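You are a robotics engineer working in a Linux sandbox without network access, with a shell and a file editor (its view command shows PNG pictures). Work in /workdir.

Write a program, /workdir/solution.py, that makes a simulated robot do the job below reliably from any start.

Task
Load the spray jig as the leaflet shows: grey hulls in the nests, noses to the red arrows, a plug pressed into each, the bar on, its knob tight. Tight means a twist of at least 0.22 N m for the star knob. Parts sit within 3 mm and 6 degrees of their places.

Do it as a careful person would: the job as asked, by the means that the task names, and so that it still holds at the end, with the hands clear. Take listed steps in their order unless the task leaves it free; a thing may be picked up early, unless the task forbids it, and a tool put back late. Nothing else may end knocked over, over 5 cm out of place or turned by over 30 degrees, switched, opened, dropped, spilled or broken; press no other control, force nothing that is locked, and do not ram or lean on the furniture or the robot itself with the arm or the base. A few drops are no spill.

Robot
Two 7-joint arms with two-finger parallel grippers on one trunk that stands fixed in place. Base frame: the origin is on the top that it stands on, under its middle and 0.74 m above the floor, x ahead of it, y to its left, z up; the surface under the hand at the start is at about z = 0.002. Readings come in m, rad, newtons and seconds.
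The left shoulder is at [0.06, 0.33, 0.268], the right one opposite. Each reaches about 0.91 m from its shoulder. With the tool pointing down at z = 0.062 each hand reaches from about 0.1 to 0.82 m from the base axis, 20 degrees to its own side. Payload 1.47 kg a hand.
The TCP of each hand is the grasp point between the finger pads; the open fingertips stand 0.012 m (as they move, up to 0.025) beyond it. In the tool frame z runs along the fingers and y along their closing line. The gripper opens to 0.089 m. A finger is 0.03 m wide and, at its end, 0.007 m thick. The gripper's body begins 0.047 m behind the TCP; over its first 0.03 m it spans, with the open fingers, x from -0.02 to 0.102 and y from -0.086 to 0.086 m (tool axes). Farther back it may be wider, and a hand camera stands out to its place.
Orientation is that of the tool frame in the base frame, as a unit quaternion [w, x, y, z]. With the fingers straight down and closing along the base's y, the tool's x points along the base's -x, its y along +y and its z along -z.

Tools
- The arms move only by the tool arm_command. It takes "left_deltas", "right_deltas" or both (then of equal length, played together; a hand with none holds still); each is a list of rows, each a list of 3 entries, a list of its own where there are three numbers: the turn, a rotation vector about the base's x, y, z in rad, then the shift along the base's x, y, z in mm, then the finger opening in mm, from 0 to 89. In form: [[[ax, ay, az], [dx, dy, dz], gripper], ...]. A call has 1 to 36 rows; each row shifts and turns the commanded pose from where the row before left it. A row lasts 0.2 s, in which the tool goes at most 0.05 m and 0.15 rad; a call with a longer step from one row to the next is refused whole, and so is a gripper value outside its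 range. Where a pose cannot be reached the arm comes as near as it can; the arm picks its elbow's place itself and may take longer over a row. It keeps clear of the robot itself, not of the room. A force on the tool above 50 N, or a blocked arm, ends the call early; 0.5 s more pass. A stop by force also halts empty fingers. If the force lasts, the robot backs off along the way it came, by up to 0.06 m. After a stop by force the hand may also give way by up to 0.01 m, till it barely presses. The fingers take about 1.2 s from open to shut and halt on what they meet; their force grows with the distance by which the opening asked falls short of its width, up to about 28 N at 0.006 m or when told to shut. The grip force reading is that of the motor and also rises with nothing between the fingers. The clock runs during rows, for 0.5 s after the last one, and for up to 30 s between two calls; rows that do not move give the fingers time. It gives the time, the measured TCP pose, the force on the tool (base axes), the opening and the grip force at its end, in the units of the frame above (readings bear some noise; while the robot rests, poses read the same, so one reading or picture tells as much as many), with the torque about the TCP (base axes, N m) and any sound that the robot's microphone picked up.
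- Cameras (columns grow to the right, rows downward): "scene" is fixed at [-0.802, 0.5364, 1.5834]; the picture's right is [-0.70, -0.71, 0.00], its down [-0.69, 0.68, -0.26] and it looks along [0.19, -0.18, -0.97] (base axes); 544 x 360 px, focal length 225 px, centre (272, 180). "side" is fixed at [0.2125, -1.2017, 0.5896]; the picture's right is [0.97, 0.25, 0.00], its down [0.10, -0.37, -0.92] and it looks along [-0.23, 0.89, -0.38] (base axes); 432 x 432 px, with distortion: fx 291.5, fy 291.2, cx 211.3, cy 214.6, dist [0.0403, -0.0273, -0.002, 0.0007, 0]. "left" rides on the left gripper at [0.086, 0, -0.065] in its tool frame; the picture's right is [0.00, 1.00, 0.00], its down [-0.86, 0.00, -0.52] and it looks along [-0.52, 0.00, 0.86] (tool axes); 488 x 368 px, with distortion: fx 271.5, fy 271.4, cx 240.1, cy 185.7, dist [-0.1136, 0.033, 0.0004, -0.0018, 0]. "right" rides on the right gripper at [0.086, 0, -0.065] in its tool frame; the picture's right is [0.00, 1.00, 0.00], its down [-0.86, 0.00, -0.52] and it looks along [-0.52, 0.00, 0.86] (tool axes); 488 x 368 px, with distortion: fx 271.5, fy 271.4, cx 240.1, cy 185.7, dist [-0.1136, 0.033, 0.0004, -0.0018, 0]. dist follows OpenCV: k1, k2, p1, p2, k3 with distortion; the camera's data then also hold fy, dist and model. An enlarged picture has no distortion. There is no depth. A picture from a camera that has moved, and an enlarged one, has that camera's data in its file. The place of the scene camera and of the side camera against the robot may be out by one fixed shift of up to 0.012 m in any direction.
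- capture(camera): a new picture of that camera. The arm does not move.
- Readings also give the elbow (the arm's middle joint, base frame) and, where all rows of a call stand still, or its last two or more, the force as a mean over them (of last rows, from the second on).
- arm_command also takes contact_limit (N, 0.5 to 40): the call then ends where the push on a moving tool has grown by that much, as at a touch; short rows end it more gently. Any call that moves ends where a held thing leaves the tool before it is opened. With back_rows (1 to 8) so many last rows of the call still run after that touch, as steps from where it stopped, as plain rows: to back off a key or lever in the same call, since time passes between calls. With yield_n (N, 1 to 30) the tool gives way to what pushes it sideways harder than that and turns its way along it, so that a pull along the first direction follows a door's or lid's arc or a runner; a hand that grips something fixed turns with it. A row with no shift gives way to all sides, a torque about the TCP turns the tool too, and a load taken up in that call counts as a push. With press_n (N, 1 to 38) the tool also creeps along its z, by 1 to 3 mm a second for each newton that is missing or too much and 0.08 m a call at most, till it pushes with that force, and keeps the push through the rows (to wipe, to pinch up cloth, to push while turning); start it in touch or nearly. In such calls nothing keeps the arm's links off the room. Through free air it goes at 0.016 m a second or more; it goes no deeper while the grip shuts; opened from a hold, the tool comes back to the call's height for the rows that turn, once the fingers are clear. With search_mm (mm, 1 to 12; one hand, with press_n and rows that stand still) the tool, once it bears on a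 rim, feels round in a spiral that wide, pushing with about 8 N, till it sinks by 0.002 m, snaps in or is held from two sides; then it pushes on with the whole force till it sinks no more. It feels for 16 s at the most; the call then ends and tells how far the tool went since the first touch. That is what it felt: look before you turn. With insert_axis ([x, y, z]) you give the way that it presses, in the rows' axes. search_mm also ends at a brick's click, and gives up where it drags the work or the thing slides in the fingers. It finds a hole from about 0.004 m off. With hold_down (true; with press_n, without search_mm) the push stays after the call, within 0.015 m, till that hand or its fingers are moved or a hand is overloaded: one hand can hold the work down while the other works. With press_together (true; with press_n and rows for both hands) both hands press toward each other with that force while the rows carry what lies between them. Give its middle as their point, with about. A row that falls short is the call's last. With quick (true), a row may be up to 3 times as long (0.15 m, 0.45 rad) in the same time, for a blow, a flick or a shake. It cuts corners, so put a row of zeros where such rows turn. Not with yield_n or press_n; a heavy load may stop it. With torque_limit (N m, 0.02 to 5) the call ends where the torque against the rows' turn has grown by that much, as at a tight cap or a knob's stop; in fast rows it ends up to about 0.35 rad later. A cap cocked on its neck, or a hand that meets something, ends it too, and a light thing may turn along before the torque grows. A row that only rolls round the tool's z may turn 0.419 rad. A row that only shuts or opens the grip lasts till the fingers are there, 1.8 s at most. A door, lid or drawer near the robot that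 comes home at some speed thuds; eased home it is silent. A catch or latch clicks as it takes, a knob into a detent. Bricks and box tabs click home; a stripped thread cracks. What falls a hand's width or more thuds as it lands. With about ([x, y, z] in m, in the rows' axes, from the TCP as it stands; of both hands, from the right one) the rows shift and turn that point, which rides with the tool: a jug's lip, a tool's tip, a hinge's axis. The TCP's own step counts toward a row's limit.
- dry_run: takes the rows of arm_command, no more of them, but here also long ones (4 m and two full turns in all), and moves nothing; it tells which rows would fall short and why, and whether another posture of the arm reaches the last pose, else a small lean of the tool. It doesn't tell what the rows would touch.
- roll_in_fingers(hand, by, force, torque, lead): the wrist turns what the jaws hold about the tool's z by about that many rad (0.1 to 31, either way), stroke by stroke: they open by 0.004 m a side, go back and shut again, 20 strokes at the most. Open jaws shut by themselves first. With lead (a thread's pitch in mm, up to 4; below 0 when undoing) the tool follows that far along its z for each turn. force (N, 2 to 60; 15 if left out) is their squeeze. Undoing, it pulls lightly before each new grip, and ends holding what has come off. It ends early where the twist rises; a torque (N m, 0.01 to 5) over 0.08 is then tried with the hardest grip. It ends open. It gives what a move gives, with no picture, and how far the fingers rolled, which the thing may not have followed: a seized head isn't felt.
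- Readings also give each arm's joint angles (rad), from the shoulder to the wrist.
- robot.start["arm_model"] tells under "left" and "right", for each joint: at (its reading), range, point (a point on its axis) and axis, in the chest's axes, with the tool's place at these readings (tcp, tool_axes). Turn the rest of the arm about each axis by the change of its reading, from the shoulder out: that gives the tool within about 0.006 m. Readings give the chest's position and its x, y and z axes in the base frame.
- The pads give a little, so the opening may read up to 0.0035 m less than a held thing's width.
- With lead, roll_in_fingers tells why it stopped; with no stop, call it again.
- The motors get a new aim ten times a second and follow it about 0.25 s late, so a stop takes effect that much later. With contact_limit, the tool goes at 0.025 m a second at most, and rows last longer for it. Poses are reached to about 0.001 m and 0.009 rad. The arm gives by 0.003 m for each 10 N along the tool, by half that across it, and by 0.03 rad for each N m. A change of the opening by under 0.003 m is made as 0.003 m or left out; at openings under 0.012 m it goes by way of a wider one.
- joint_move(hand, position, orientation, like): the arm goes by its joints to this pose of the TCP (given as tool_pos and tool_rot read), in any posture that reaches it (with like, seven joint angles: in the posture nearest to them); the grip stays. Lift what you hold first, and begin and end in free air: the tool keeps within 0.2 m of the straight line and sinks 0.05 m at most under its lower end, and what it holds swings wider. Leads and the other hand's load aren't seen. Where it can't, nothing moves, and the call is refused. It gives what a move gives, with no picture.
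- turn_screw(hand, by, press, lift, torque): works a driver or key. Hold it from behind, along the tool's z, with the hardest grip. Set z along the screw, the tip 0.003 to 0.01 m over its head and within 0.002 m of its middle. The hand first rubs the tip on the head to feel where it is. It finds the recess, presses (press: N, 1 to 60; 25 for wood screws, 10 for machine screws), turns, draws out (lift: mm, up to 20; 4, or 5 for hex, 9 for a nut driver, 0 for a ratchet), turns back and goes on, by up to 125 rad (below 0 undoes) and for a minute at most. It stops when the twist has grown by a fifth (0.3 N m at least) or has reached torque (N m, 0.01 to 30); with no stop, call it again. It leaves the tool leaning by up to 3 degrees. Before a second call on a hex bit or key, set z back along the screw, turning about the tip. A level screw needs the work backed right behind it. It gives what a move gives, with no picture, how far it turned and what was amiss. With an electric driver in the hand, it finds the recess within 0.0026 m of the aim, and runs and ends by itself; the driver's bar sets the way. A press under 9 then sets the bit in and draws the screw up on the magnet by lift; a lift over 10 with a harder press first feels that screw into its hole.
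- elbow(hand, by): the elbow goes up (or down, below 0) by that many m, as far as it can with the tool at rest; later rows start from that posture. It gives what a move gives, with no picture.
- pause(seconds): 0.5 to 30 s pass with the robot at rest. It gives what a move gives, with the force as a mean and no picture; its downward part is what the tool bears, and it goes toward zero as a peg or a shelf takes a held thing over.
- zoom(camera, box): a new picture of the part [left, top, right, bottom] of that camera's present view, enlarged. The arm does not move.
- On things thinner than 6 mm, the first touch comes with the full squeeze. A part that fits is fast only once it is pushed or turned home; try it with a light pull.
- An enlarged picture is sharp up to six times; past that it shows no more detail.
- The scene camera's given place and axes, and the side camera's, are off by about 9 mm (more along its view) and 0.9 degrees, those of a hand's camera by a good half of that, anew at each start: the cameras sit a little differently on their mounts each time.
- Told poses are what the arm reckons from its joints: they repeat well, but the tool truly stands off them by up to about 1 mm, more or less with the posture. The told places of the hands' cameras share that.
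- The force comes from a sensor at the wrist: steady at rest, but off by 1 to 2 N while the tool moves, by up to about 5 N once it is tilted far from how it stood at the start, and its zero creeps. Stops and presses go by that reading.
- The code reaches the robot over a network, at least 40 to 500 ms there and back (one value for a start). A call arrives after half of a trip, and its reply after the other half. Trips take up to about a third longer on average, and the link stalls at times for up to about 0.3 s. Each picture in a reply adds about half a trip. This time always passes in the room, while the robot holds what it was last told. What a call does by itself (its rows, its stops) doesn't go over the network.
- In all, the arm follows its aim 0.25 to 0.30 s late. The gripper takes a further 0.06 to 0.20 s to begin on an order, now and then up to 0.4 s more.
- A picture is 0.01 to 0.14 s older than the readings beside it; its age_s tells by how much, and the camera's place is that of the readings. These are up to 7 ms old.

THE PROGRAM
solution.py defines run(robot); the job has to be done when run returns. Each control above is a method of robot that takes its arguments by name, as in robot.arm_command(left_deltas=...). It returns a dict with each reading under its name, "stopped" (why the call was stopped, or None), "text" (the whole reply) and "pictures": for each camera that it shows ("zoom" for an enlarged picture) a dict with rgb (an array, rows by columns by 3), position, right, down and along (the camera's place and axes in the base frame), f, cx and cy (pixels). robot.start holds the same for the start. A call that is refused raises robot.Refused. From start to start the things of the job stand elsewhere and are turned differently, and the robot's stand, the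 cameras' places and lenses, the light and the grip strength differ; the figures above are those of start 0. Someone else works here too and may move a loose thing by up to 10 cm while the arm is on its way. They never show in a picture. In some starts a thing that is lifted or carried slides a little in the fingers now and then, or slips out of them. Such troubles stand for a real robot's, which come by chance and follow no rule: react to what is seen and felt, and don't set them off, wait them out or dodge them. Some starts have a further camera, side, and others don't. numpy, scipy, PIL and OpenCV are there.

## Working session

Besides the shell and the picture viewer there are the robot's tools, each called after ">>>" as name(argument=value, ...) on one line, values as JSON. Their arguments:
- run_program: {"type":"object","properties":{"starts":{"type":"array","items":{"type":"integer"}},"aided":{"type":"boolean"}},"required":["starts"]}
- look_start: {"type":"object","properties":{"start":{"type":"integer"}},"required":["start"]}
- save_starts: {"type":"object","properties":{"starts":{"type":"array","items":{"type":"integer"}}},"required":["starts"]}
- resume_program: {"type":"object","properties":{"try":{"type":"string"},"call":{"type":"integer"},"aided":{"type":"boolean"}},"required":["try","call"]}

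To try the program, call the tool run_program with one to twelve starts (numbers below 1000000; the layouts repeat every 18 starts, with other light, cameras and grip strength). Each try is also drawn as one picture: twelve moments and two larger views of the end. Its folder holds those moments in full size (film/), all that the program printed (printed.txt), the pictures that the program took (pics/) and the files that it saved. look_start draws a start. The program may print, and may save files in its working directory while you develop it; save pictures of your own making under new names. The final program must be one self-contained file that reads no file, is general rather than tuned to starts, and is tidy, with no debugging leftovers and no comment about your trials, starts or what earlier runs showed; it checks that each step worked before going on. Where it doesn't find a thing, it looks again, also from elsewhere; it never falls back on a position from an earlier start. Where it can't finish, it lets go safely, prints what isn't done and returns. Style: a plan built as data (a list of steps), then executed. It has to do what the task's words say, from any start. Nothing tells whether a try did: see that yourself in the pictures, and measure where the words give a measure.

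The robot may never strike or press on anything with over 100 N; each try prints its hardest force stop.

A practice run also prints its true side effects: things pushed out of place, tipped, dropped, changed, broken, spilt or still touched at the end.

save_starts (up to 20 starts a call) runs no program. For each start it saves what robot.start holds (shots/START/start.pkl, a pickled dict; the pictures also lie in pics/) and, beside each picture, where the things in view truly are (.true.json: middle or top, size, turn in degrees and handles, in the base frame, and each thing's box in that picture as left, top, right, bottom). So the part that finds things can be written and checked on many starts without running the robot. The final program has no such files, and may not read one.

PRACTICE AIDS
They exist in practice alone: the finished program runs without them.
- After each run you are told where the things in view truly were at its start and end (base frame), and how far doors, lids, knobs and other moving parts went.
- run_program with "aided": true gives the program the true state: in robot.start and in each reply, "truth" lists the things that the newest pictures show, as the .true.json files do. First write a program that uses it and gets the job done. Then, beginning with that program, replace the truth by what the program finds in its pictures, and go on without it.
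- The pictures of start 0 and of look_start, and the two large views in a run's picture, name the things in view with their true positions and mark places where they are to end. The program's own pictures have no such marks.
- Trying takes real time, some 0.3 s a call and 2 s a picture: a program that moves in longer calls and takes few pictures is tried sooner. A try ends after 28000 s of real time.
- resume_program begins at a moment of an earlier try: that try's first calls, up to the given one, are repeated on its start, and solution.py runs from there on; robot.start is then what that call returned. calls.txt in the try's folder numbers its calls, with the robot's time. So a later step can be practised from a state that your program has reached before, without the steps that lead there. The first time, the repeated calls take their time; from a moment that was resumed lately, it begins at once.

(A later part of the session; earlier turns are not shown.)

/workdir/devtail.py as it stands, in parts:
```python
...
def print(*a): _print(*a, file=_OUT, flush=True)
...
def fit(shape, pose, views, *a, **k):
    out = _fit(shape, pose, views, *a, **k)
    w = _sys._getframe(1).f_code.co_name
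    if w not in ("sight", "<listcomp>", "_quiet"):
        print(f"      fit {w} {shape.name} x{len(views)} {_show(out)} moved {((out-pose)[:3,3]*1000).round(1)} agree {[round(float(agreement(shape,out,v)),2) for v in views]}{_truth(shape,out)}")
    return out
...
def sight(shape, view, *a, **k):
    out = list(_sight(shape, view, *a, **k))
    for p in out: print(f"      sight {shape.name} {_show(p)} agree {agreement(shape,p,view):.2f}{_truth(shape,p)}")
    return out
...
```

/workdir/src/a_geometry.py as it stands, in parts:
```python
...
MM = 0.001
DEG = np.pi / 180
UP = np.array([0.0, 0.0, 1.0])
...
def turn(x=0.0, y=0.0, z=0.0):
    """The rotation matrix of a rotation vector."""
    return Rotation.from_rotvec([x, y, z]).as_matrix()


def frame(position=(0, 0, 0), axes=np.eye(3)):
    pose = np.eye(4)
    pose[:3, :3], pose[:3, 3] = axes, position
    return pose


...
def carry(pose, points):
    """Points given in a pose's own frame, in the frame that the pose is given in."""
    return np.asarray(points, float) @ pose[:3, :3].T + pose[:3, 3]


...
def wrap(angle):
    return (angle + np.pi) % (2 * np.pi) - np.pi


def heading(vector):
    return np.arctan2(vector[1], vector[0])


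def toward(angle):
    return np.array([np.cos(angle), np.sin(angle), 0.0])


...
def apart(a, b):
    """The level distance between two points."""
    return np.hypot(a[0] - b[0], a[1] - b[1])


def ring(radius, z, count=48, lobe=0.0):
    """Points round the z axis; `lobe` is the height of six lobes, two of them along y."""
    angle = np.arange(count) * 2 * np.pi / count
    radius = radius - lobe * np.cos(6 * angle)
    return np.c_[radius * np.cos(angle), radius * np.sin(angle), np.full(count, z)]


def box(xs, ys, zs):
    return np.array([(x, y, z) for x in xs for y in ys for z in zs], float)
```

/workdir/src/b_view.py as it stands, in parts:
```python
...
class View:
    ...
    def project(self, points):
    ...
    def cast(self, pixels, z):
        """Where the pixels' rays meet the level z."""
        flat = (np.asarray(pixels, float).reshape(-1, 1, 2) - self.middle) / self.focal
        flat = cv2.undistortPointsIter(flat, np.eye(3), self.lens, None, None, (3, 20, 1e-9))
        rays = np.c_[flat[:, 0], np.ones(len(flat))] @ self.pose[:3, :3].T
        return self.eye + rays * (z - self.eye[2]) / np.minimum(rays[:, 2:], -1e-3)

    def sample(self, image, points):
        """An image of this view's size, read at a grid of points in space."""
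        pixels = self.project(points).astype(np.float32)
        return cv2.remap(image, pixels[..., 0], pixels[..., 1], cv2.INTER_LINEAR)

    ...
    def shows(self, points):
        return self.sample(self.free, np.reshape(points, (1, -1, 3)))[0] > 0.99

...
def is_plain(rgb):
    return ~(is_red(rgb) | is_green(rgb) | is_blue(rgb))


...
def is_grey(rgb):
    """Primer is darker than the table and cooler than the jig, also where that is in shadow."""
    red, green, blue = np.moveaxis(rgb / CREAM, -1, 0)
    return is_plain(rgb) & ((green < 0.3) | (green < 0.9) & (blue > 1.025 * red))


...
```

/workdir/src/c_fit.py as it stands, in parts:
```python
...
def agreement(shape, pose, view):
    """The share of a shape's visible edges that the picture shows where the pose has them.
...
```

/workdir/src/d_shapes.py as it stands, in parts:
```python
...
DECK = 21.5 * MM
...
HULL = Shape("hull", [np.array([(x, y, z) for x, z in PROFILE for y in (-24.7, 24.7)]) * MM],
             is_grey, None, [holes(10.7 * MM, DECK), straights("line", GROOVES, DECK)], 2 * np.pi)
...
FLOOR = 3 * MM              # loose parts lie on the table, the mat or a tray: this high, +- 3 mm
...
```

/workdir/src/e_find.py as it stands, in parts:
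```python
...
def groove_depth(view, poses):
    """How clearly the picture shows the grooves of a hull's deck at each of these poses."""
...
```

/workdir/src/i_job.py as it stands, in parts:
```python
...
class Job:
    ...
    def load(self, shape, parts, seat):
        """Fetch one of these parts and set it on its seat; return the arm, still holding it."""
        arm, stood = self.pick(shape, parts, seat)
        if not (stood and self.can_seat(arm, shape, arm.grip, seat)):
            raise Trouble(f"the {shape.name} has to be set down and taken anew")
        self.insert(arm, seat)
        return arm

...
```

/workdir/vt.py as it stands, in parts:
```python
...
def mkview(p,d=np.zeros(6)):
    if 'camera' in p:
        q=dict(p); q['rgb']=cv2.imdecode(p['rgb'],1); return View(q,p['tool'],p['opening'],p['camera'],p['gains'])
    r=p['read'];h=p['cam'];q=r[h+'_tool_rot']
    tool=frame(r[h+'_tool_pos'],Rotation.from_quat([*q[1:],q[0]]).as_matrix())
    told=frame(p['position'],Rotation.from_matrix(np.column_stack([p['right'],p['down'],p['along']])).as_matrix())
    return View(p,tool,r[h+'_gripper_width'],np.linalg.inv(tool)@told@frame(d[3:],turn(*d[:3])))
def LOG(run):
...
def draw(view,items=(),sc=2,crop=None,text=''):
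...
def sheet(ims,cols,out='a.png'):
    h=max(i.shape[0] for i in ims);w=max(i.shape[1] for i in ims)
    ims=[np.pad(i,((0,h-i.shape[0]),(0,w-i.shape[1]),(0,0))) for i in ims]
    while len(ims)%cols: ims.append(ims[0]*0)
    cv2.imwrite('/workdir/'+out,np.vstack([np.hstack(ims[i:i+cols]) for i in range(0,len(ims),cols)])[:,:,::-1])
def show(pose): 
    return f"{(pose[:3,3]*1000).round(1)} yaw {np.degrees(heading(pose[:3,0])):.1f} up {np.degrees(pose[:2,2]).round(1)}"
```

```bash
cd /workdir && n=$(grep -n "does not sit" runs/032_start44/dev.txt | head -1 | cut -d: -f1); ./L 032_start44 $((n-26)) $((n+75)) | grep -v "sight " 
```

```text
 fit track hull x2 [418.3 -396.7 5.7] yaw -9.5 moved [0.1 0. -0.2] agree [0.81, 0.78] | true [0.421, -0.397, 0.017] yaw -99.0 tilt 0 err [-6.7 1. -0.6]
 #88 131s r feel<sink<pick<load [393.3 -392.7 35.2] [170.7 -0.1 -0.1] F[0.1, 0.1, 0.1] w64.8 
 #89 pic35 r look<pick<load<nest_hull 
 fit track hull x1 [418.3 -396.6 5.5] yaw -9.5 moved [0.1 0. -0.2] agree [0.85] | true [0.421, -0.397, 0.017] yaw -99.0 tilt 0 err [-6.6 1. -0.8]
 fit track hull x3 [418.3 -396.6 5.5] yaw -9.5 moved [-0. 0. -0.2] agree [0.81, 0.78, 0.88] | true [0.421, -0.397, 0.017] yaw -99.0 tilt 0 err [-6.7 1. -0.7]
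 #90 133s r set_fingers<pick<load<nest_hull [393.6 -392.4 35.3] [170.7 0.1 0.2] F[-0.1, 0.0, 0.2] w49.9 
 #91 135s r follow<rise_or_fall<rise<pick [393.4 -392.2 108.2] [170.7 0.1 0.2] F[0.1, 0.2, -0.8] w49.9 
 #92 pic36 r look<regard<pick<load HELD hull [28. 0.2 19.3] tilt 0 dyaw 0
 fit regard hull x1 [416.6 -396.1 79.9] yaw -9.3 up(5.5,-0.7,1.00) moved [-1.3 0.2 1.6] agree [0.72] | true [0.421, -0.397, 0.089] yaw -99.0 tilt 0 err [-7.3 1.4 2. ]
 #93 139s r swing<travel<insert<load [389.6 -109.4 107.6] [-0. 0.1 -0.1] F[0.2, 0.1, -1.2] w49.7 
 #94 pic37 r look<regard<insert<load HELD hull [28.6 0.4 21.7] tilt 4 dyaw -0
 fit regard hull x1 [365.7 -109.5 75.8] yaw 179.9 up(-5.8,0.0,0.99) moved [1.1 -0.1 -2. ] agree [0.8] | true [0.361, -0.109, 0.086] yaw 90.0 tilt 4 err [7.6 -0.5 0.9]
 SLID [364.6 -109.4 77.8] yaw 179.9 up(-0.1,0.1,1.00) [365.7 -109.5 75.8] yaw 179.9 up(-5.8,0.0,0.99)
 #95 143s r feel<sink<touch_down<insert [392. -110.8 46.8] [-0.1 5.6 -0.1] F[0.2, 0.3, -0.7] w49.7 
 #96 144s r feel<touch_down<insert<load [392.3 -109.6 42.6] [-0.1 5.7 -0. ] F[0.2, 0.1, 0.2] w49.7 TOUCH 
 #97 pic38 r look<regard<touch_down<insert HELD hull [29.3 0.5 21.6] tilt 1 dyaw 0
 fit regard hull x1 [365.8 -109.7 13.1] yaw 179.8 up(-0.9,-0.0,1.00) moved [0.4 -0.1 -0.2] agree [0.86] | true [0.361, -0.109, 0.024] yaw 90.0 tilt 1 err [8.6 -0.8 -0.1]
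 #98 146s r follow<insert<load<nest_hull [391.5 -109.9 44.1] [-0.1 5.6 -0.1] F[-0.1, -0.3, -0.6] w49.7 
 #99 147s r feel<sink<touch_down<insert [393.2 -110.5 44.9] [-0.1 6.2 0.1] F[0.0, -0.1, -0.7] w49.7 
 #100 148s r feel<touch_down<insert<load [393.4 -110.4 41. ] [0. 6.7 0.1] F[0.0, 0.0, -0.5] w49.7 TOUCH 
 #101 pic39 r look<regard<touch_down<insert HELD hull [29.1 0.4 21.5] tilt 3 dyaw 0
 fit regard hull x1 [366.9 -110.5 12.4] yaw 179.9 up(-1.2,-0.2,1.00) moved [0.8 -0.1 0.3] agree [0.8] | true [0.362, -0.11, 0.023] yaw 90.0 tilt 3 err [8.6 -0.5 0.3]
 #102 150s r set_fingers<release<nest_hull<achieve [393.4 -110.4 41. ] [0. 6.1 0.3] F[0.0, 0.1, 0.2] w60.7 
 #103 152s r follow<rise_or_fall<rise<release [393.2 -110.4 100.6] [0. 6.1 0.3] F[0.1, -0.1, -0.2] w61.2 
 #104 pic40 r look<nest_hull<achieve 
 fit nest_hull hull x1 [367.5 -110.3 9.7] yaw -180.0 moved [2.7 -0.3 0. ] agree [0.79] | true [0.363, -0.11, 0.023] yaw 90.0 tilt 3 err [8.5 -0.3 -2.5]
hull in nest 4: the hull does not sit in its nest
 #105 156s r swing<travel<look_at<overlook [349.5 -140.7 242.6] [-146.6 22.8 -0. ] F[0.4, 0.6, -0.8] w60.7 
 #106 pic41 r look<look_at<overlook<lookouts 
 #107 159s r swing<travel<look_at<examine [368.5 -57.3 121.6] [-93.9 -30. -0.1] F[-0.2, -0.6, 0.1] w61.2 
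 #108 pic42 r look<look_at<examine<search 
 #109 161s r swing<travel<look_at<examine [412.1 -121.1 121.8] [166.4 -30.2 -0.1] F[-0.1, 0.1, 0.5] w60.7 
 #110 pic43 r look<look_at<examine<search 
 fit resolve hull x3 [375.3 -109.3 7.6] yaw -1.9 up(-19.7,-0.9,0.94) moved [2.5 1.1 4.1] agree [0.67, 0.28, 0.38] | true [0.363, -0.11, 0.023] yaw 90.0 tilt 3 err [4.8 0.6 -6.7]
 fit resolve hull x3 [355.6 -107.9 11.6] yaw -178.4 up(19.7,-5.0,0.94) moved [3. 1.5 3.7] agree [0.31, 0.36, 0.49] | true [0.363, -0.11, 0.023] yaw 90.0 tilt 3 err [0. 1.2 -2.7]
 fit resolve hull x3 [370.3 -101.0 6.4] yaw -10.3 up(-14.9,-35.6,0.74) moved [-2.1 1. -5.6] agree [0.24, 0.0, 0.24] | true [0.363, -0.11, 0.023] yaw 90.0 tilt 3 err [0.7 3. -9.5]
 fit resolve hull x3 [353.1 -112.2 5.4] yaw 166.7 up(16.1,32.6,0.77) moved [-0.8 1.6 -5.3] agree [0.12, 0.24, 0.11] | true [0.363, -0.11, 0.023] yaw 90.0 tilt 3 err [-3.1 3. -10. ]
 fit resolve hull x3 [375.2 -100.1 18.0] yaw -18.7 up(-18.3,-54.3,0.00) moved [0. 0. 0.] agree [0.0, 0.0, 0.0] | true [0.363, -0.11, 0.023] yaw 90.0 tilt 3 err [5. 1. -5.]
 fit resolve hull x3 [355.6 -114.2 13.0] yaw 162.7 up(16.9,54.3,0.12) moved [2.7 2.1 -3. ] agree [0.0, 0.29, 0.0] | true [0.363, -0.11, 0.023] yaw 90.0 tilt 3 err [-0.4 4.8 -8.7]
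 fit resolve hull x3 [373.3 -99.4 25.0] yaw -13.4 up(-18.3,-38.4,-0.67) moved [0. 0. 0.] agree [0.0, 0.0, 0.0] | true [0.363, -0.11, 0.023] yaw 90.0 tilt 3 err [3.1 4.3 -4.3]
 fit resolve hull x3 [350.7 -113.7 25.0] yaw 166.6 up(18.3,38.4,-0.67) moved [0. 0. 0.] agree [0.0, 0.0, 0.0] | true [0.363, -0.11, 0.023] yaw 90.0 tilt 3 err [-5.1 2.6 -4.3]
 fit resolve hull x3 [373.6 -109.5 26.7] yaw -0.0 up(-18.3,-0.0,-0.95) moved [0. 0. 0.] agree [0.0, 0.0, 0.0] | true [0.363, -0.11, 0.023] yaw 90.0 tilt 3 err [3.4 0.5 -5.2]
 fit resolve hull x3 [352.9 -111.5 21.6] yaw 180.0 up(18.3,0.0,-0.95) moved [0. 0. 0.] agree [0.0, 0.0, 0.0] | true [0.363, -0.11, 0.023] yaw 90.0 tilt 3 err [-2.9 -1.5 -10.3]
 fit resolve hull x3 [372.7 -116.4 24.9] yaw 13.4 up(-18.3,38.4,-0.67) moved [0. 0. 0.] agree [0.0, 0.0, 0.0] | true [0.363, -0.11, 0.023] yaw 90.0 tilt 3 err [2.5 -0.1 -4.3]
 fit resolve hull x3 [347.8 -104.2 23.0] yaw -166.6 up(18.3,-38.4,-0.67) moved [0. 0. 0.] agree [0.0, 0.0, 0.0] | true [0.363, -0.11, 0.023] yaw 90.0 tilt 3 err [-8. -0.5 -6.3]
 fit resolve hull x3 [369.0 -119.9 13.6] yaw 14.9 up(-14.9,55.2,0.07) moved [-2.1 0.2 -0.4] agree [0.0, 0.24, 0.0] | true [0.363, -0.11, 0.023] yaw 90.0 tilt 3 err [-0.7 -0.6 -8.9]
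 fit resolve hull x3 [351.4 -106.3 14.6] yaw -161.5 up(18.1,-54.2,0.08) moved [-0.9 -4.7 0.6] agree [0.0, 0.0, 0.39] | true [0.363, -0.11, 0.023] yaw 90.0 tilt 3 err [-4.4 -5.2 -7.5]
 fit resolve hull x3 [368.7 -112.5 14.8] yaw 11.4 up(-13.5,31.6,0.80) moved [-0.5 4. 2.7] agree [0.23, 0.18, 0.0] | true [0.363, -0.11, 0.023] yaw 90.0 tilt 3 err [-0.7 2.6 -0.2]
 fit resolve hull x3 [350.6 -105.2 5.7] yaw -162.9 up(21.2,-33.2,0.73) moved [-4.5 -0.7 -6. ] agree [0.18, 0.0, 0.17] | true [0.363, -0.11, 0.023] yaw 90.0 tilt 3 err [-4.7 -0.3 -10.5]
 fit resolve hull x3 [367.1 -109.8 10.1] yaw -0.5 up(0.1,-0.4,1.00) moved [-3. 0.7 2.8] agree [0.84, 0.66, 0.8] | true [0.363, -0.11, 0.023] yaw 90.0 tilt 3 err [0.2 0.2 -2.2]
 fit resolve hull x3 [359.6 -109.8 10.9] yaw 179.7 up(4.0,-0.2,1.00) moved [3.5 0.6 1.7] agree [0.35, 0.34, 0.4] | true [0.363, -0.11, 0.023] yaw 90.0 tilt 3 err [1.3 0.1 -1.7]
 fit resolve hull x3 [368.1 -101.2 7.3] yaw -6.5 up(-8.5,-37.1,0.75) moved [-2.1 0.5 -3. ] agree [0.24, 0.0, 0.27] | true [0.363, -0.11, 0.023] yaw 90.0 tilt 3 err [-0.4 2.3 -8.1]
 fit resolve hull x3 [355.7 -112.2 4.9] yaw 170.7 up(9.2,34.3,0.78) moved [-0.4 3.4 -4. ] agree [0.17, 0.18, 0.14] | true [0.363, -0.11, 0.023] yaw 90.0 tilt 3 err [-1.7 3.6 -10. ]
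 fit resolve hull x3 [372.9 -94.1 20.0] yaw -9.3 up(-9.3,-56.5,0.00) moved [0. 0. 0.] agree [0.0, 0.0, 0.0] | true [0.363, -0.11, 0.023] yaw 90.0 tilt 3 err [4.2 5.9 -3. ]
 fit resolve hull x3 [356.9 -112.3 18.5] yaw 175.2 up(4.8,57.1,0.00) moved [2.3 0.6 -0.5] agree [0.0, 0.39, 0.0] | true [0.363, -0.11, 0.023] yaw 90.0 tilt 3 err [-1.2 8.1 -4.9]
 fit resolve hull x3 [370.4 -102.5 23.3] yaw -6.6 up(-9.3,-40.0,-0.70) moved [0. 0. 0.] agree [0.0, 0.0, 0.0] | true [0.363, -0.11, 0.023] yaw 90.0 tilt 3 err [1.7 0.4 -6.8]
 fit resolve hull x3 [351.5 -116.4 26.4] yaw 173.4 up(9.3,40.0,-0.70) moved [0. 0. 0.] agree [0.0, 0.0, 0.0] | true [0.363, -0.11, 0.023] yaw 90.0 tilt 3 err [-5.8 0.6 -3.7]
 fit resolve hull x3 [369.0 -110.5 31.9] yaw -0.0 up(-9.3,-0.0,-0.99) moved [0. 0. 0.] agree [0.0, 0.0, 0.0] | true [0.363, -0.11, 0.023] yaw 90.0 tilt 3 err [0.3 -0.5 -1. ]
 fit resolve hull x3 [354.4 -111.5 28.5] yaw 180.0 up(9.3,0.0,-0.99) moved [0. 0. 0.] agree [0.0, 0.0, 0.0] | true [0.363, -0.11, 0.023] yaw 90.0 tilt 3 err [-2.9 -1.5 -4.5]
 fit resolve hull x3 [371.7 -118.2 28.1] yaw 6.6 up(-9.3,40.0,-0.70) moved [0. 0. 0.] agree [0.0, 0.0, 0.0] | true [0.363, -0.11, 0.023] yaw 90.0 tilt 3 err [3.1 -1.1 -1.9]
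 fit resolve hull x3 [351.3 -102.3 23.5] yaw -173.4 up(9.3,-40.0,-0.70) moved [0. 0. 0.] agree [0.0, 0.0, 0.0] | true [0.363, -0.11, 0.023] yaw 90.0 tilt 3 err [-6. 0.7 -6.5]
 fit resolve hull x3 [368.9 -116.0 15.0] yaw 4.4 up(-4.3,57.1,-0.04) moved [-0. 1.3 -1. ] agree [0.0, 0.29, 0.0] | true [0.363, -0.11, 0.023] yaw 90.0 tilt 3 err [1.2 4.4 -8.7]
 fit resolve hull x3 [357.0 -99.4 13.5] yaw -169.0 up(10.9,-56.2,0.03) moved [1.4 -1.7 -2.5] agree [0.0, 0.0, 0.13] | true [0.363, -0.11, 0.023] yaw 90.0 tilt 3 err [-0.1 0.8 -9.1]
 fit resolve hull x3 [365.8 -115.2 5.4] yaw 6.9 up(-5.6,37.5,0.75) moved [-2. 1.3 -3.9] agree [0.24, 0.19, 0.26] | true [0.363, -0.11, 0.023] yaw 90.0 tilt 3 err [-2.2 1.4 -9.6]
 fit resolve hull x3 [352.7 -106.6 6.1] yaw -170.9 up(12.1,-33.1,0.79) moved [-2.9 -3.5 -2.8] agree [0.13, 0.0, 0.23] | true [0.363, -0.11, 0.023] yaw 90.0 tilt 3 err [-4.1 -2.2 -9. ]
 fit resolve hull x3 [365.6 -109.9 10.5] yaw -0.2 up(4.0,-0.0,1.00) moved [-2.3 1.6 1.2] agree [0.95, 0.92, 0.95] | true [0.363, -0.11, 0.023] yaw 90.0 tilt 3 err [-0.6 0.1 -1.5]
 fit resolve hull x3 [353.8 -109.8 11.3] yaw 179.7 up(3.3,-0.1,1.00) moved [-3.1 0.7 2. ] agree [0.42, 0.33, 0.42] | true [0.363, -0.11, 0.023] yaw 90.0 tilt 3 err [-4.6 0.1 -1.2]
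 fit resolve hull x3 [370.9 -108.1 10.3] yaw 3.6 up(1.6,-32.3,0.83) moved [-1. -4.9 -1.4] agree [0.22, 0.0, 0.21] | true [0.363, -0.11, 0.023] yaw 90.0 tilt 3 err [4.2 -4.4 -3.9]
 fit resolve hull x3 [356.5 -116.9 3.6] yaw -177.7 up(-3.4,37.2,0.76) moved [0.6 0. -5.3] agree [0.16, 0.26, 0.13] | true [0.363, -0.11, 0.023] yaw 90.0 tilt 3 err [-3.1 0.2 -11.1]
 fit resolve hull x3 [368.9 -92.7 18.0] yaw 0.0 up(0.0,-57.3,0.00) moved [0. 0. 0.] agree [0.0, 0.0, 0.0] | true [0.363, -0.11, 0.023] yaw 90.0 tilt 3 err [1.9 6.5 -5. ]
 fit resolve hull x3 [354.2 -114.5 16.9] yaw 178.2 up(1.5,57.1,-0.09) moved [-1.8 1.8 -1.1] agree [0.0, 0.38, 0.0] | true [0.363, -0.11, 0.023] yaw 90.0 tilt 3 err [-4.6 6.1 -7.2]
 fit resolve hull x3 [366.9 -101.8 24.1] yaw 0.0 up(0.0,-40.5,-0.71) moved [0. 0. 0.] agree [0.0, 0.0, 0.0] | true [0.363, -0.11, 0.023] yaw 90.0 tilt 3 err [-0.1 0.6 -6.5]
 fit resolve hull x3 [356.9 -118.4 28.3] yaw 180.0 up(0.0,40.5,-0.71) moved [0. 0. 0.] agree [0.0, 0.0, 0.0] | true [0.363, -0.11, 0.023] yaw 90.0 tilt 3 err [-2.1 -0.8 -2.3]
 fit resolve hull x3 [368.9 -111.5 31.8] yaw 0.0 up(0.0,-0.0,-1.00) moved [0. 0. 0.] agree [0.0, 0.0, 0.0] | true [0.363, -0.11, 0.023] yaw 90.0 tilt 3 err [1.9 -1.5 -2. ]
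 fit resolve hull x3 [354.9 -110.5 31.8] yaw 180.0 up(0.0,0.0,-1.00) moved [0. 0. 0.] agree [0.0, 0.0, 0.0] | true [0.363, -0.11, 0.023] yaw 90.0 tilt 3 err [-4.1 -0.5 -2. ]
 fit resolve hull x3 [368.9 -118.4 28.3] yaw 0.0 up(0.0,40.5,-0.71) moved [0. 0. 0.] agree [0.0, 0.0, 0.0] | true [0.363, -0.11, 0.023] yaw 90.0 tilt 3 err [1.9 -0.8 -2.3]
 fit resolve hull x3 [355.9 -101.8 24.1] yaw 180.0 up(-0.0,-40.5,-0.71) moved [0. 0. 0.] agree [0.0, 0.0, 0.0] | true [0.363, -0.11, 0.023] yaw 90.0 tilt 3 err [-3.1 0.6 -6.5]
 fit resolve hull x3 [369.8 -113.2 17.8] yaw 0.7 up(-0.7,57.1,-0.07) moved [1.8 1.1 -1.2] agree [0.0, 0.34, 0.0] | true [0.363, -0.11, 0.023] yaw 90.0 tilt 3 err [2.6 7.5 -6. ]
 fit resolve hull x3 [356.9 -92.7 18.0] yaw 180.0 up(-0.0,-57.3,-0.00) moved [0. 0. 0.] agree [0.0, 0.0, 0.0] | true [0.363, -0.11, 0.023] yaw 90.0 tilt 3 err [-2.1 6.5 -5. ]
 fit resolve hull x3 [365.8 -118.2 6.6] yaw -0.6 up(-2.5,44.2,0.63) moved [-3.1 -1.3 -0.9] agree [0.31, 0.21, 0.0] | true [0.363, -0.11, 0.023] yaw 90.0 tilt 3 err [-1.6 0.1 -9.9]
 fit resolve hull x3 [356.6 -102.0 7.0] yaw -179.6 up(-1.9,-40.0,0.72) moved [-1.3 0.5 -3.9] agree [0.25, 0.0, 0.16] | true [0.363, -0.11, 0.023] yaw 90.0 tilt 3 err [-2.7 0.6 -8. ]
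 fit resolve hull x3 [365.5 -109.9 10.5] yaw -0.2 up(4.2,-0.1,1.00) moved [-2.2 0.6 4.2] agree [0.95, 0.92, 0.95] | true [0.363, -0.11, 0.023] yaw 90.0 tilt 3 err [-0.7 0.1 -1.5]
 fit resolve hull x3 [357.7 -107.1 4.9] yaw 178.1 up(-6.9,-4.9,0.99) moved [-0.8 4.4 0.6] agree [0.32, 0.32, 0.4] | true [0.363, -0.11, 0.023] yaw 90.0 tilt 3 err [-2.7 1.9 -7. ]
 fit resolve hull x3 [363.6 -104.2 7.2] yaw 8.3 up(9.9,-39.2,0.71) moved [-3.8 -2.4 -0.3] agree [0.23, 0.0, 0.21] | true [0.363, -0.11, 0.023] yaw 90.0 tilt 3 err [-1.5 -2.1 -7.8]
 fit resolve hull x3 [356.7 -116.4 12.1] yaw -171.3 up(-8.0,40.3,0.70) moved [-0.2 2.1 3.3] agree [0.12, 0.27, 0.0] | true [0.363, -0.11, 0.023] yaw 90.0 tilt 3 err [-3.8 1.8 -3.2]
 fit resolve hull x3 [365.3 -98.5 15.9] yaw 6.0 up(6.0,-57.0,0.01) moved [-0. -3.4 -0.1] agree [0.0, 0.0, 0.13] | true [0.363, -0.11, 0.023] yaw 90.0 tilt 3 err [-0.5 0.4 -6.8]
 fit resolve hull x3 [357.4 -118.8 13.6] yaw -173.6 up(-6.2,56.7,-0.09) moved [-0.1 2.4 -1.4] agree [0.0, 0.34, 0.0] | true [0.363, -0.11, 0.023] yaw 90.0 tilt 3 err [-2.8 2.3 -10.2]
 fit resolve hull x3 [362.8 -100.2 27.0] yaw 6.6 up(9.3,-40.0,-0.70) moved [0. 0. 0.] agree [0.0, 0.0, 0.0] | true [0.363, -0.11, 0.023] yaw 90.0 tilt 3 err [-2.4 1.8 -4. ]
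 fit resolve hull x3 [361.1 -119.4 30.8] yaw -173.4 up(-9.3,40.0,-0.70) moved [0. 0. 0.] agree [0.0, 0.0, 0.0] | true [0.363, -0.11, 0.023] yaw 90.0 tilt 3 err [0.3 -1.5 -0.2]
 fit resolve hull x3 [366.5 -111.5 29.4] yaw 0.0 up(9.3,-0.0,-0.99) moved [0. 0. 0.] agree [0.0, 0.0, 0.0] | true [0.363, -0.11, 0.023] yaw 90.0 tilt 3 err [1.2 -1.5 -4.8]
 fit resolve hull x3 [358.1 -110.5 33.7] yaw 180.0 up(-9.3,0.0,-0.99) moved [0. 0. 0.] agree [0.0, 0.0, 0.0] | true [0.363, -0.11, 0.023] yaw 90.0 tilt 3 err [-2.7 -0.5 -0.5]
 fit resolve hull x3 [364.5 -117.9 26.4] yaw -6.6 up(9.3,40.0,-0.70) moved [0. 0. 0.] agree [0.0, 0.0, 0.0] | true [0.363, -0.11, 0.023] yaw 90.0 tilt 3 err [-0.7 0. -4.5]
 fit resolve hull x3 [360.1 -99.2 26.6] yaw 173.4 up(-9.3,-40.0,-0.70) moved [0. 0. 0.] agree [0.0, 0.0, 0.0] | true [0.363, -0.11, 0.023] yaw 90.0 tilt 3 err [-0.7 2.9 -4.3]
 fit resolve hull x3 [369.5 -115.1 16.0] yaw -5.5 up(5.1,56.9,-0.08) moved [2.4 1.9 -2. ] agree [0.0, 0.33, 0.0] | true [0.363, -0.11, 0.023] yaw 90.0 tilt 3 err [3.4 6. -7.5]
 fit resolve hull x3 [361.0 -92.2 20.0] yaw 170.7 up(-9.3,-56.5,-0.00) moved [0. 0. 0.] agree [0.0, 0.0, 0.0] | true [0.363, -0.11, 0.023] yaw 90.0 tilt 3 err [0.2 6.6 -3. ]
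 fit resolve hull x3 [366.6 -115.4 6.5] yaw -8.3 up(13.9,37.2,0.72) moved [-1.2 2.9 -1. ] agree [0.2, 0.19, 0.14] | true [0.363, -0.11, 0.023] yaw 90.0 tilt 3 err [2.3 2.1 -8. ]
```

```bash
cd /workdir && cat vt.py; sed -i 's/if w not in ("sight", "<listcomp>", "_quiet"):/if w not in ("sight", "<listcomp>", "_quiet", "resolve"):/' devtail.py; n=$(grep -n "does not sit" runs/032_start44/dev.txt | head -1 | cut -d: -f1); ./L 032_start44 $((n-42)) $((n-26))
```

```text
import pickle,glob
for f in sorted(glob.glob('/workdir/src/[a-z]_*.py')): exec(compile(open(f).read(),f,'exec'))
np.set_printoptions(precision=4,suppress=True,linewidth=170)
def mkview(p,d=np.zeros(6)):
    if 'camera' in p:
        q=dict(p); q['rgb']=cv2.imdecode(p['rgb'],1); return View(q,p['tool'],p['opening'],p['camera'],p['gains'])
    r=p['read'];h=p['cam'];q=r[h+'_tool_rot']
    tool=frame(r[h+'_tool_pos'],Rotation.from_quat([*q[1:],q[0]]).as_matrix())
    told=frame(p['position'],Rotation.from_matrix(np.column_stack([p['right'],p['down'],p['along']])).as_matrix())
    return View(p,tool,r[h+'_gripper_width'],np.linalg.inv(tool)@told@frame(d[3:],turn(*d[:3])))
def LOG(run):
    L=pickle.load(open(glob.glob(f'/workdir/runs/{run}*/log.pkl')[0],'rb'))
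    if 'gains' not in L[0]:
        for cam in ('left','right'):
            ps=[p for p in L if p['cam']==cam]; jig=[q['jig'] for q in L if q['cam']==cam and q['jig'] is not None]
            if not jig: continue
            ps[0]['gains']=np.ones(3); v=mkview(ps[0])
            g=CREAM/np.median(v.sample(v.rgb,carry(jig[0],box(np.linspace(-0.03,0.03,5),NESTS,[PLATE]))[None])[0],axis=0)
            for p in ps: p['gains']=g
    return L
def draw(view,items=(),sc=2,crop=None,text=''):
    im=cv2.resize(view.rgb,None,fx=sc,fy=sc,interpolation=cv2.INTER_CUBIC).clip(0,255).astype(np.uint8)
    cs,_=cv2.findContours(cv2.resize(view.free,None,fx=sc,fy=sc).astype(np.uint8),cv2.RETR_LIST,cv2.CHAIN_APPROX_SIMPLE); cv2.drawContours(im,cs,-1,(0,160,160),1)
    for shape,pose in items:
        P,N,o,_,f=measure_all(shape,pose,[view],2*MM)
        for uv,oo,ff in zip(view.project(P),o,f):
            c=(0,255,0) if ff and abs(oo)<0.6*MM else (255,0,255)
            cv2.circle(im,tuple(((uv+.5)*sc-.5).round().astype(int)),1,c,-1)
    if crop is not None:
        c=(view.project(np.array(crop[0]))*sc).astype(int); w=crop[1]
        im=cv2.getRectSubPix(im,(w,w),(float(c[0]),float(c[1])))
    cv2.putText(im,text,(3,14),0,0.45,(255,255,0),1)
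    return im
def sheet(ims,cols,out='a.png'):
    h=max(i.shape[0] for i in ims);w=max(i.shape[1] for i in ims)
    ims=[np.pad(i,((0,h-i.shape[0]),(0,w-i.shape[1]),(0,0))) for i in ims]
    while len(ims)%cols: ims.append(ims[0]*0)
    cv2.imwrite('/workdir/'+out,np.vstack([np.hstack(ims[i:i+cols]) for i in range(0,len(ims),cols)])[:,:,::-1])
def show(pose): 
    return f"{(pose[:3,3]*1000).round(1)} yaw {np.degrees(heading(pose[:3,0])):.1f} up {np.degrees(pose[:2,2]).round(1)}"
 #82 pic32 r look<look_at<overlook<lookouts 
 sight hull [417.3 -397.3 3.6] yaw -18.3 agree 0.62 | true [0.421, -0.397, 0.017] yaw -99.0 tilt 0 err [-7.5 0.9 -2.7]
 sight hull [182.1 -56.9 2.2] yaw 62.6 agree 0.53 | true [0.369, -0.036, 0.021] yaw -90.0 tilt 0 err [-188.7 -24.4 -8. ]
 sight plug [300.2 -382.8 2.9] yaw 0.0 agree 0.88 | true [0.302, -0.381, 0.015] yaw -97.0 tilt 0 err [-1.8 -1.8 -3.1]
 sight plug [311.2 -300.1 3.0] yaw 0.0 agree 1.00 | true [0.313, -0.3, 0.015] yaw -97.0 tilt 0 err [-1.8 -0.1 -3. ]
 sight knob [162.1 -37.3 3.6] yaw 32.5 agree 1.00 | true [0.159, -0.034, 0.011] yaw 150.0 tilt 0 err [3.1 -3.3 3.1]
 CHOOSE right [417.3 -397.3 3.6] yaw -18.3 cost 0.0 att [162. 0. 0.] w 50+16 cpu 0.1
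 #83 124s r set_fingers<pick<load<nest_hull [361.5 -340.3 241.9] [178.3 23. -0.1] F[0.5, 0.2, -0.4] w64.8 
 #84 126s r swing<travel<pick<load [393.6 -389.7 97.8] [161.5 -0.1 -0.1] F[0.3, -0.2, 0.2] w65.3 
 #85 pic33 r look<pick<load<nest_hull 
 fit track hull x1 [418.0 -396.6 5.4] yaw -9.5 moved [0.7 0.7 1.8] agree [0.81] | true [0.421, -0.397, 0.017] yaw -99.0 tilt 0 err [-7. 1.1 -0.9]
 fit track hull x1 [418.2 -396.7 5.9] yaw -9.4 moved [0.2 -0.1 0.5] agree [0.8] | true [0.421, -0.397, 0.017] yaw -99.0 tilt 0 err [-6.8 1. -0.4]
 fit track hull x1 [418.2 -396.7 5.9] yaw -9.4 moved [0.2 -0.1 0.5] agree [0.8] | true [0.421, -0.397, 0.017] yaw -99.0 tilt 0 err [-6.8 1. -0.4]
 #86 128s r feel<sink<pick<load [393.1 -392.4 60.1] [170.7 -0.1 -0.1] F[0.0, 0.1, 0.2] w64.8 
 #87 pic34 r look<pick<load<nest_hull 
 fit track hull x1 [418.5 -396.7 5.8] yaw -9.5 moved [0.3 -0. -0.1] agree [0.78] | true [0.421, -0.397, 0.017] yaw -99.0 tilt 0 err [-6.4 1. -0.4]
 fit track hull x2 [418.3 -396.7 5.7] yaw -9.5 moved [0.1 0. -0.2] agree [0.81, 0.78] | true [0.421, -0.397, 0.017] yaw -99.0 tilt 0 err [-6.7 1. -0.6]
```

```bash
cd /workdir && cat > q1.py <<'EOF'
from vt import *
ims=[]
for run,ks,c in (('032_start42',(8,9,10),(0.422,0.246,0.025)),('032_start44',(32,33,34),(0.418,-0.397,0.025))):
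    L=LOG(run)
    for k in ks:
        v=mkview(L[k]); ims.append(draw(v,[],4 if k in(8,32) else 2,(c,420),f'{run} {k}'))
sheet(ims,3)
EOF
python3 q1.py
```

```text
(no output)
```

View /workdir/a.png

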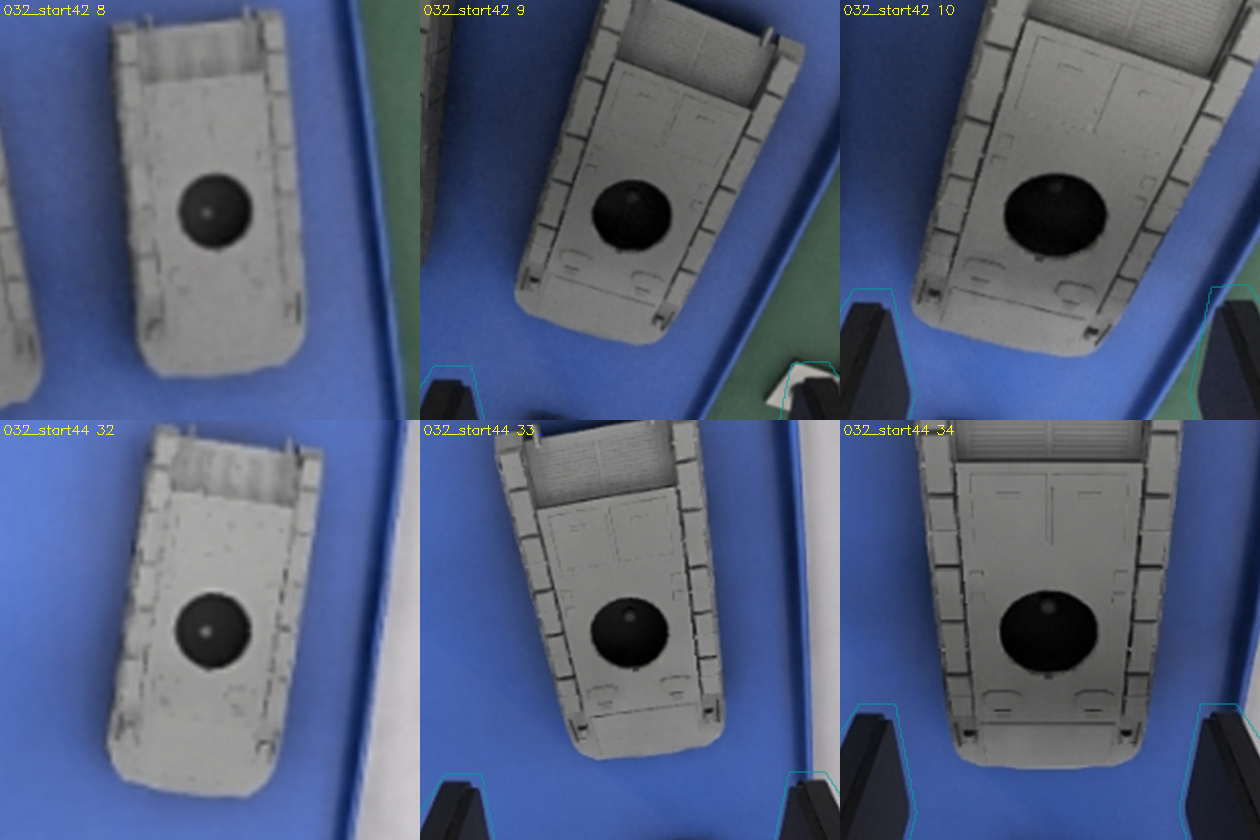

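```bash
cd /workdir && cat > q2.py <<'EOF'
from vt import *
import os
rows=[]
INS=box(np.linspace(-0.052,0.042,20),np.linspace(-0.022,0.022,8),[0.018])
yaws=np.arange(0,360,1.5)
for d in sorted(glob.glob('runs/0[23]*_start*')):
    if not os.path.exists(d+'/log.pkl'): continue
    try: L=LOG(os.path.basename(d))
    except Exception as e: print(d,e); continue
    if not L or 'tag' not in L[0]: continue
    for k,p in enumerate(L):
        if not p.get('truth') or p.get('jig') is None or p.get('held'): continue
        v=None
        for t in p['truth']:
            if not t['name'].endswith('hull') or t.get('tilt',0)>1 or t['centre'][2]>0.022: continue
            yaw=(t['yaw']-90)*DEG
            hole=np.array(t['centre'])+0.004*toward(yaw); hole[2]=t['centre'][2]-0.0115
            v=v or mkview(p)
            if not v.shows(hole+UP*DECK+ring(0.012,0,8)).all(): continue
            seated=t['centre'][2]>0.0195
            if seated and 'nest_hull<achieve' not in p['tag'][:30]: continue
            # refine on the hole
            pose=frame(hole,turn(z=yaw))
            if not seated and 'overlook' in p['tag']:
                pose[:3,3]=v.cast(v.project(hole+UP*DECK),FLOOR+DECK)[0]-UP*DECK
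            f=fit(HULL,pose,[v],(3*MM,3*MM,0,0,0,0))
            if agreement(HULL,f,v)<0.4: continue
            hole=f[:3,3]
            poses=[frame(hole,turn(z=yaw+y*DEG)) for y in yaws]
            g=groove_depth(v,poses)
            grid=np.array([carry(q,INS) for q in poses])
            ev=np.where(is_grey(v.sample(v.rgb,grid)),1,-1)*(v.sample(v.free,grid)>0.99)
            ev2=np.where(is_plain(v.sample(v.rgb,grid)),1,-1)*(v.sample(v.free,grid)>0.99)
            rows.append((os.path.basename(d),k,'seat' if seated else 'over' if 'overlook' in p['tag'] else 'near' if 'pick' in p['tag'][:10] else 'other',g,np.minimum(ev,0).mean(axis=1),np.minimum(ev2,0).mean(axis=1),np.linalg.norm(hole-v.eye)))
pickle.dump(rows,open('q2.pkl','wb')); print(len(rows))
EOF
time python3 q2.py; cat > q3.py <<'EOF'
import pickle,numpy as np
rows=pickle.load(open('q2.pkl','rb')); yaws=np.arange(0,360,1.5); err=abs((yaws+180)%360-180)
for kind in ('over','near','seat','other'):
    R=[r for r in rows if r[2]==kind]
    print(kind,len(R),'groove at true pct',np.percentile([r[3][err<4].max() for r in R],(1,10,50,90)).round(2))
    for col in (4,5):
      for w in (0,5,10,20,40,80):
        e=np.array([err[np.argmax(r[3]+w*r[col])] for r in R])
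        m=np.array([(r[3]+w*r[col])[err<6].max()-(r[3]+w*r[col])[err>15].max() for r in R])
        print('  ',col,w,'flip',(e>160).sum(),'wrong',((e>10)&(e<=160)).sum(),'5-10',((e>5)&(e<=10)).sum(),'margin',np.percentile(m,(0,1,5,50)).round(2))
EOF
python3 q3.py
```

```text
runs/020_start0 list index out of range
runs/021_start0 list index out of range
runs/022_start18 list index out of range
runs/022_start19 list index out of range
runs/022_start20 list index out of range
runs/022_start21 list index out of range
runs/022_start22 list index out of range
runs/022_start23 list index out of range
runs/022_start24 list index out of range
runs/022_start25 list index out of range
1276
over 333 groove at true pct [-0.42  1.07  3.03  4.66]
   4 0 flip 0 wrong 0 5-10 0 margin [0.15 0.49 0.91 2.12]
   4 5 flip 0 wrong 0 5-10 0 margin [0.15 0.84 1.26 2.43]
   4 10 flip 0 wrong 0 5-10 0 margin [0.15 1.15 1.52 2.73]
   4 20 flip 0 wrong 0 5-10 0 margin [0.15 1.46 2.03 3.3 ]
   4 40 flip 1 wrong 0 5-10 0 margin [-0.5   1.42  2.9   4.52]
   4 80 flip 1 wrong 0 5-10 0 margin [-4.    0.97  3.26  7.06]
   5 0 flip 0 wrong 0 5-10 0 margin [0.15 0.49 0.91 2.12]
   5 5 flip 0 wrong 0 5-10 0 margin [0.15 0.84 1.27 2.43]
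   5 10 flip 0 wrong 0 5-10 0 margin [0.15 1.15 1.55 2.74]
   5 20 flip 0 wrong 0 5-10 0 margin [0.15 1.66 2.16 3.37]
   5 40 flip 0 wrong 0 5-10 0 margin [0.15 2.42 3.28 4.64]
   5 80 flip 0 wrong 0 5-10 0 margin [0.15 2.66 5.58 7.22]
near 795 groove at true pct [2.95 5.58 7.62 8.69]
   4 0 flip 0 wrong 0 5-10 0 margin [0.1  0.93 1.54 4.18]
   4 5 flip 0 wrong 0 5-10 0 margin [0.15 1.03 1.78 4.52]
   4 10 flip 0 wrong 0 5-10 0 margin [0.22 1.04 2.02 4.9 ]
   4 20 flip 0 wrong 0 5-10 0 margin [0.34 1.17 2.32 5.59]
   4 40 flip 0 wrong 6 5-10 0 margin [-2.94  0.6   3.05  7.05]
   4 80 flip 1 wrong 10 5-10 0 margin [-11.19  -3.42   2.79   9.82]
   5 0 flip 0 wrong 0 5-10 0 margin [0.1  0.93 1.54 4.18]
   5 5 flip 0 wrong 0 5-10 0 margin [0.18 1.03 1.74 4.54]
   5 10 flip 0 wrong 0 5-10 0 margin [0.25 1.04 1.97 4.92]
   5 20 flip 0 wrong 0 5-10 0 margin [0.31 1.18 2.45 5.75]
   5 40 flip 0 wrong 0 5-10 0 margin [0.41 1.19 3.34 7.35]
   5 80 flip 0 wrong 0 5-10 0 margin [ 0.49  1.32  4.29 10.82]
seat 109 groove at true pct [5.79 6.26 7.73 8.81]
   4 0 flip 0 wrong 0 5-10 0 margin [1.72 1.8  2.29 4.25]
   4 5 flip 0 wrong 0 5-10 0 margin [1.97 2.02 2.59 4.44]
   4 10 flip 0 wrong 0 5-10 0 margin [2.16 2.3  2.89 4.75]
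   4 20 flip 0 wrong 0 5-10 0 margin [2.78 2.86 3.43 5.34]
   4 40 flip 0 wrong 0 5-10 0 margin [3.17 3.33 4.08 6.44]
   4 80 flip 0 wrong 0 5-10 0 margin [2.14 2.7  4.58 8.51]
   5 0 flip 0 wrong 0 5-10 0 margin [1.72 1.8  2.29 4.25]
   5 5 flip 0 wrong 0 5-10 0 margin [1.81 1.89 2.39 4.34]
   5 10 flip 0 wrong 0 5-10 0 margin [1.91 1.98 2.48 4.44]
   5 20 flip 0 wrong 0 5-10 0 margin [2.09 2.17 2.67 4.67]
   5 40 flip 0 wrong 0 5-10 0 margin [2.47 2.55 2.98 5.12]
   5 80 flip 0 wrong 0 5-10 0 margin [3.22 3.3  3.56 5.8 ]
other 39 groove at true pct [-0.83  1.6   6.82  8.53]
   4 0 flip 0 wrong 1 5-10 0 margin [-0.3  -0.11  0.27  4.05]
   4 5 flip 0 wrong 0 5-10 0 margin [0.36 0.57 1.11 4.23]
   4 10 flip 0 wrong 0 5-10 0 margin [1.02 1.12 1.36 4.68]
   4 20 flip 0 wrong 0 5-10 0 margin [1.48 1.58 2.15 5.45]
   4 40 flip 0 wrong 0 5-10 0 margin [1.8  2.07 2.79 6.95]
   4 80 flip 0 wrong 0 5-10 0 margin [2.3  2.87 4.05 9.45]
   5 0 flip 0 wrong 1 5-10 0 margin [-0.3  -0.11  0.27  4.05]
   5 5 flip 0 wrong 1 5-10 0 margin [-0.3   0.15  1.05  4.23]
   5 10 flip 0 wrong 1 5-10 0 margin [-0.3   0.26  1.34  4.64]
   5 20 flip 0 wrong 1 5-10 0 margin [-0.3   0.33  1.71  5.36]
   5 40 flip 0 wrong 1 5-10 0 margin [-0.3   0.46  2.41  6.78]
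   5 80 flip 0 wrong 1 5-10 0 margin [-0.3   0.57  3.26  9.45]
real	0m58.169s
user	0m57.682s
sys	0m0.524s
```

```bash
cd /workdir && cat > q4.py <<'EOF'
from vt import *
import os,sys
n=bad=miss=false=0; errs=[]
for d in sorted(glob.glob('runs/02[6-9]_start*')+glob.glob('runs/0[3-9]*_start*')):
    if not os.path.exists(d+'/log.pkl'): continue
    L=LOG(os.path.basename(d))
    for k,p in enumerate(L):
        if not p.get('truth') or p.get('jig') is None or p.get('held') or 'overlook' not in p['tag']: continue
        T=[t for t in p['truth'] if t['name'].endswith('hull')]
        if not any(t['centre'][2]<0.0195 for t in T): continue
        v=mkview(p); found=list(sight(HULL,v))
        for f in found:
            m=carry(f,HULL.middle); t=min(T,key=lambda t:apart(t['centre'],m))
            if apart(t['centre'],m)>0.03:
                x,y,_=carry(np.linalg.inv(p['jig']),m)
                if x>-0.16 and abs(y)<0.58: false+=1; print('false',d,k,show(f),round(agreement(HULL,f,v),2))
        for t in T:
            if t.get('tilt',0)>1 or t['centre'][2]>0.0195 or not v.shows(np.array(t['centre'])+ring(0.03,0.01,8)).all(): continue
            n+=1; c=[f for f in found if apart(f[:3,3],t['centre'])<0.015]
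            if not c: miss+=1; print('miss',d,k,t['centre']); continue
            e=abs(wrap(heading(c[0][:3,0])-(t['yaw']-90)*DEG))/DEG; errs.append(e)
            if e>5: bad+=1; print('bad',d,k,round(e),t['centre'])
print(n,'bad',bad,'miss',miss,'false',false,np.percentile(errs,(50,90,99)).round(1))
EOF
time python3 q4.py
```

```text
bad runs/026_start12 25 164 [0.334, -0.384, 0.017]
miss runs/026_start9 13 [0.333, 0.403, 0.017]
false runs/028_start26 8 [172.8  -1.7   2.1] yaw 102.4 up [0. 0.] 0.6
false runs/028_start26 11 [172.6  -2.    2.2] yaw 92.9 up [0. 0.] 0.51
bad runs/028_start31 26 91 [0.404, -0.236, 0.017]
false runs/031_start26 16 [177.9  -1.3   2. ] yaw 15.0 up [0. 0.] 0.55
false runs/031_start26 35 [184.  -56.6   2.1] yaw 34.3 up [0. 0.] 0.54
miss runs/032_start38 8 [0.402, 0.283, 0.017]
bad runs/032_start42 8 160 [0.426, 0.246, 0.017]
bad runs/032_start42 19 116 [0.426, 0.246, 0.017]
false runs/032_start44 8 [176.6   0.4   2.8] yaw 121.2 up [0. 0.] 0.52
bad runs/032_start44 32 171 [0.421, -0.397, 0.017]
241 bad 5 miss 2 false 5 [  0.3   0.7 143.5]
real	0m23.302s
user	0m21.449s
sys	0m2.963s
```

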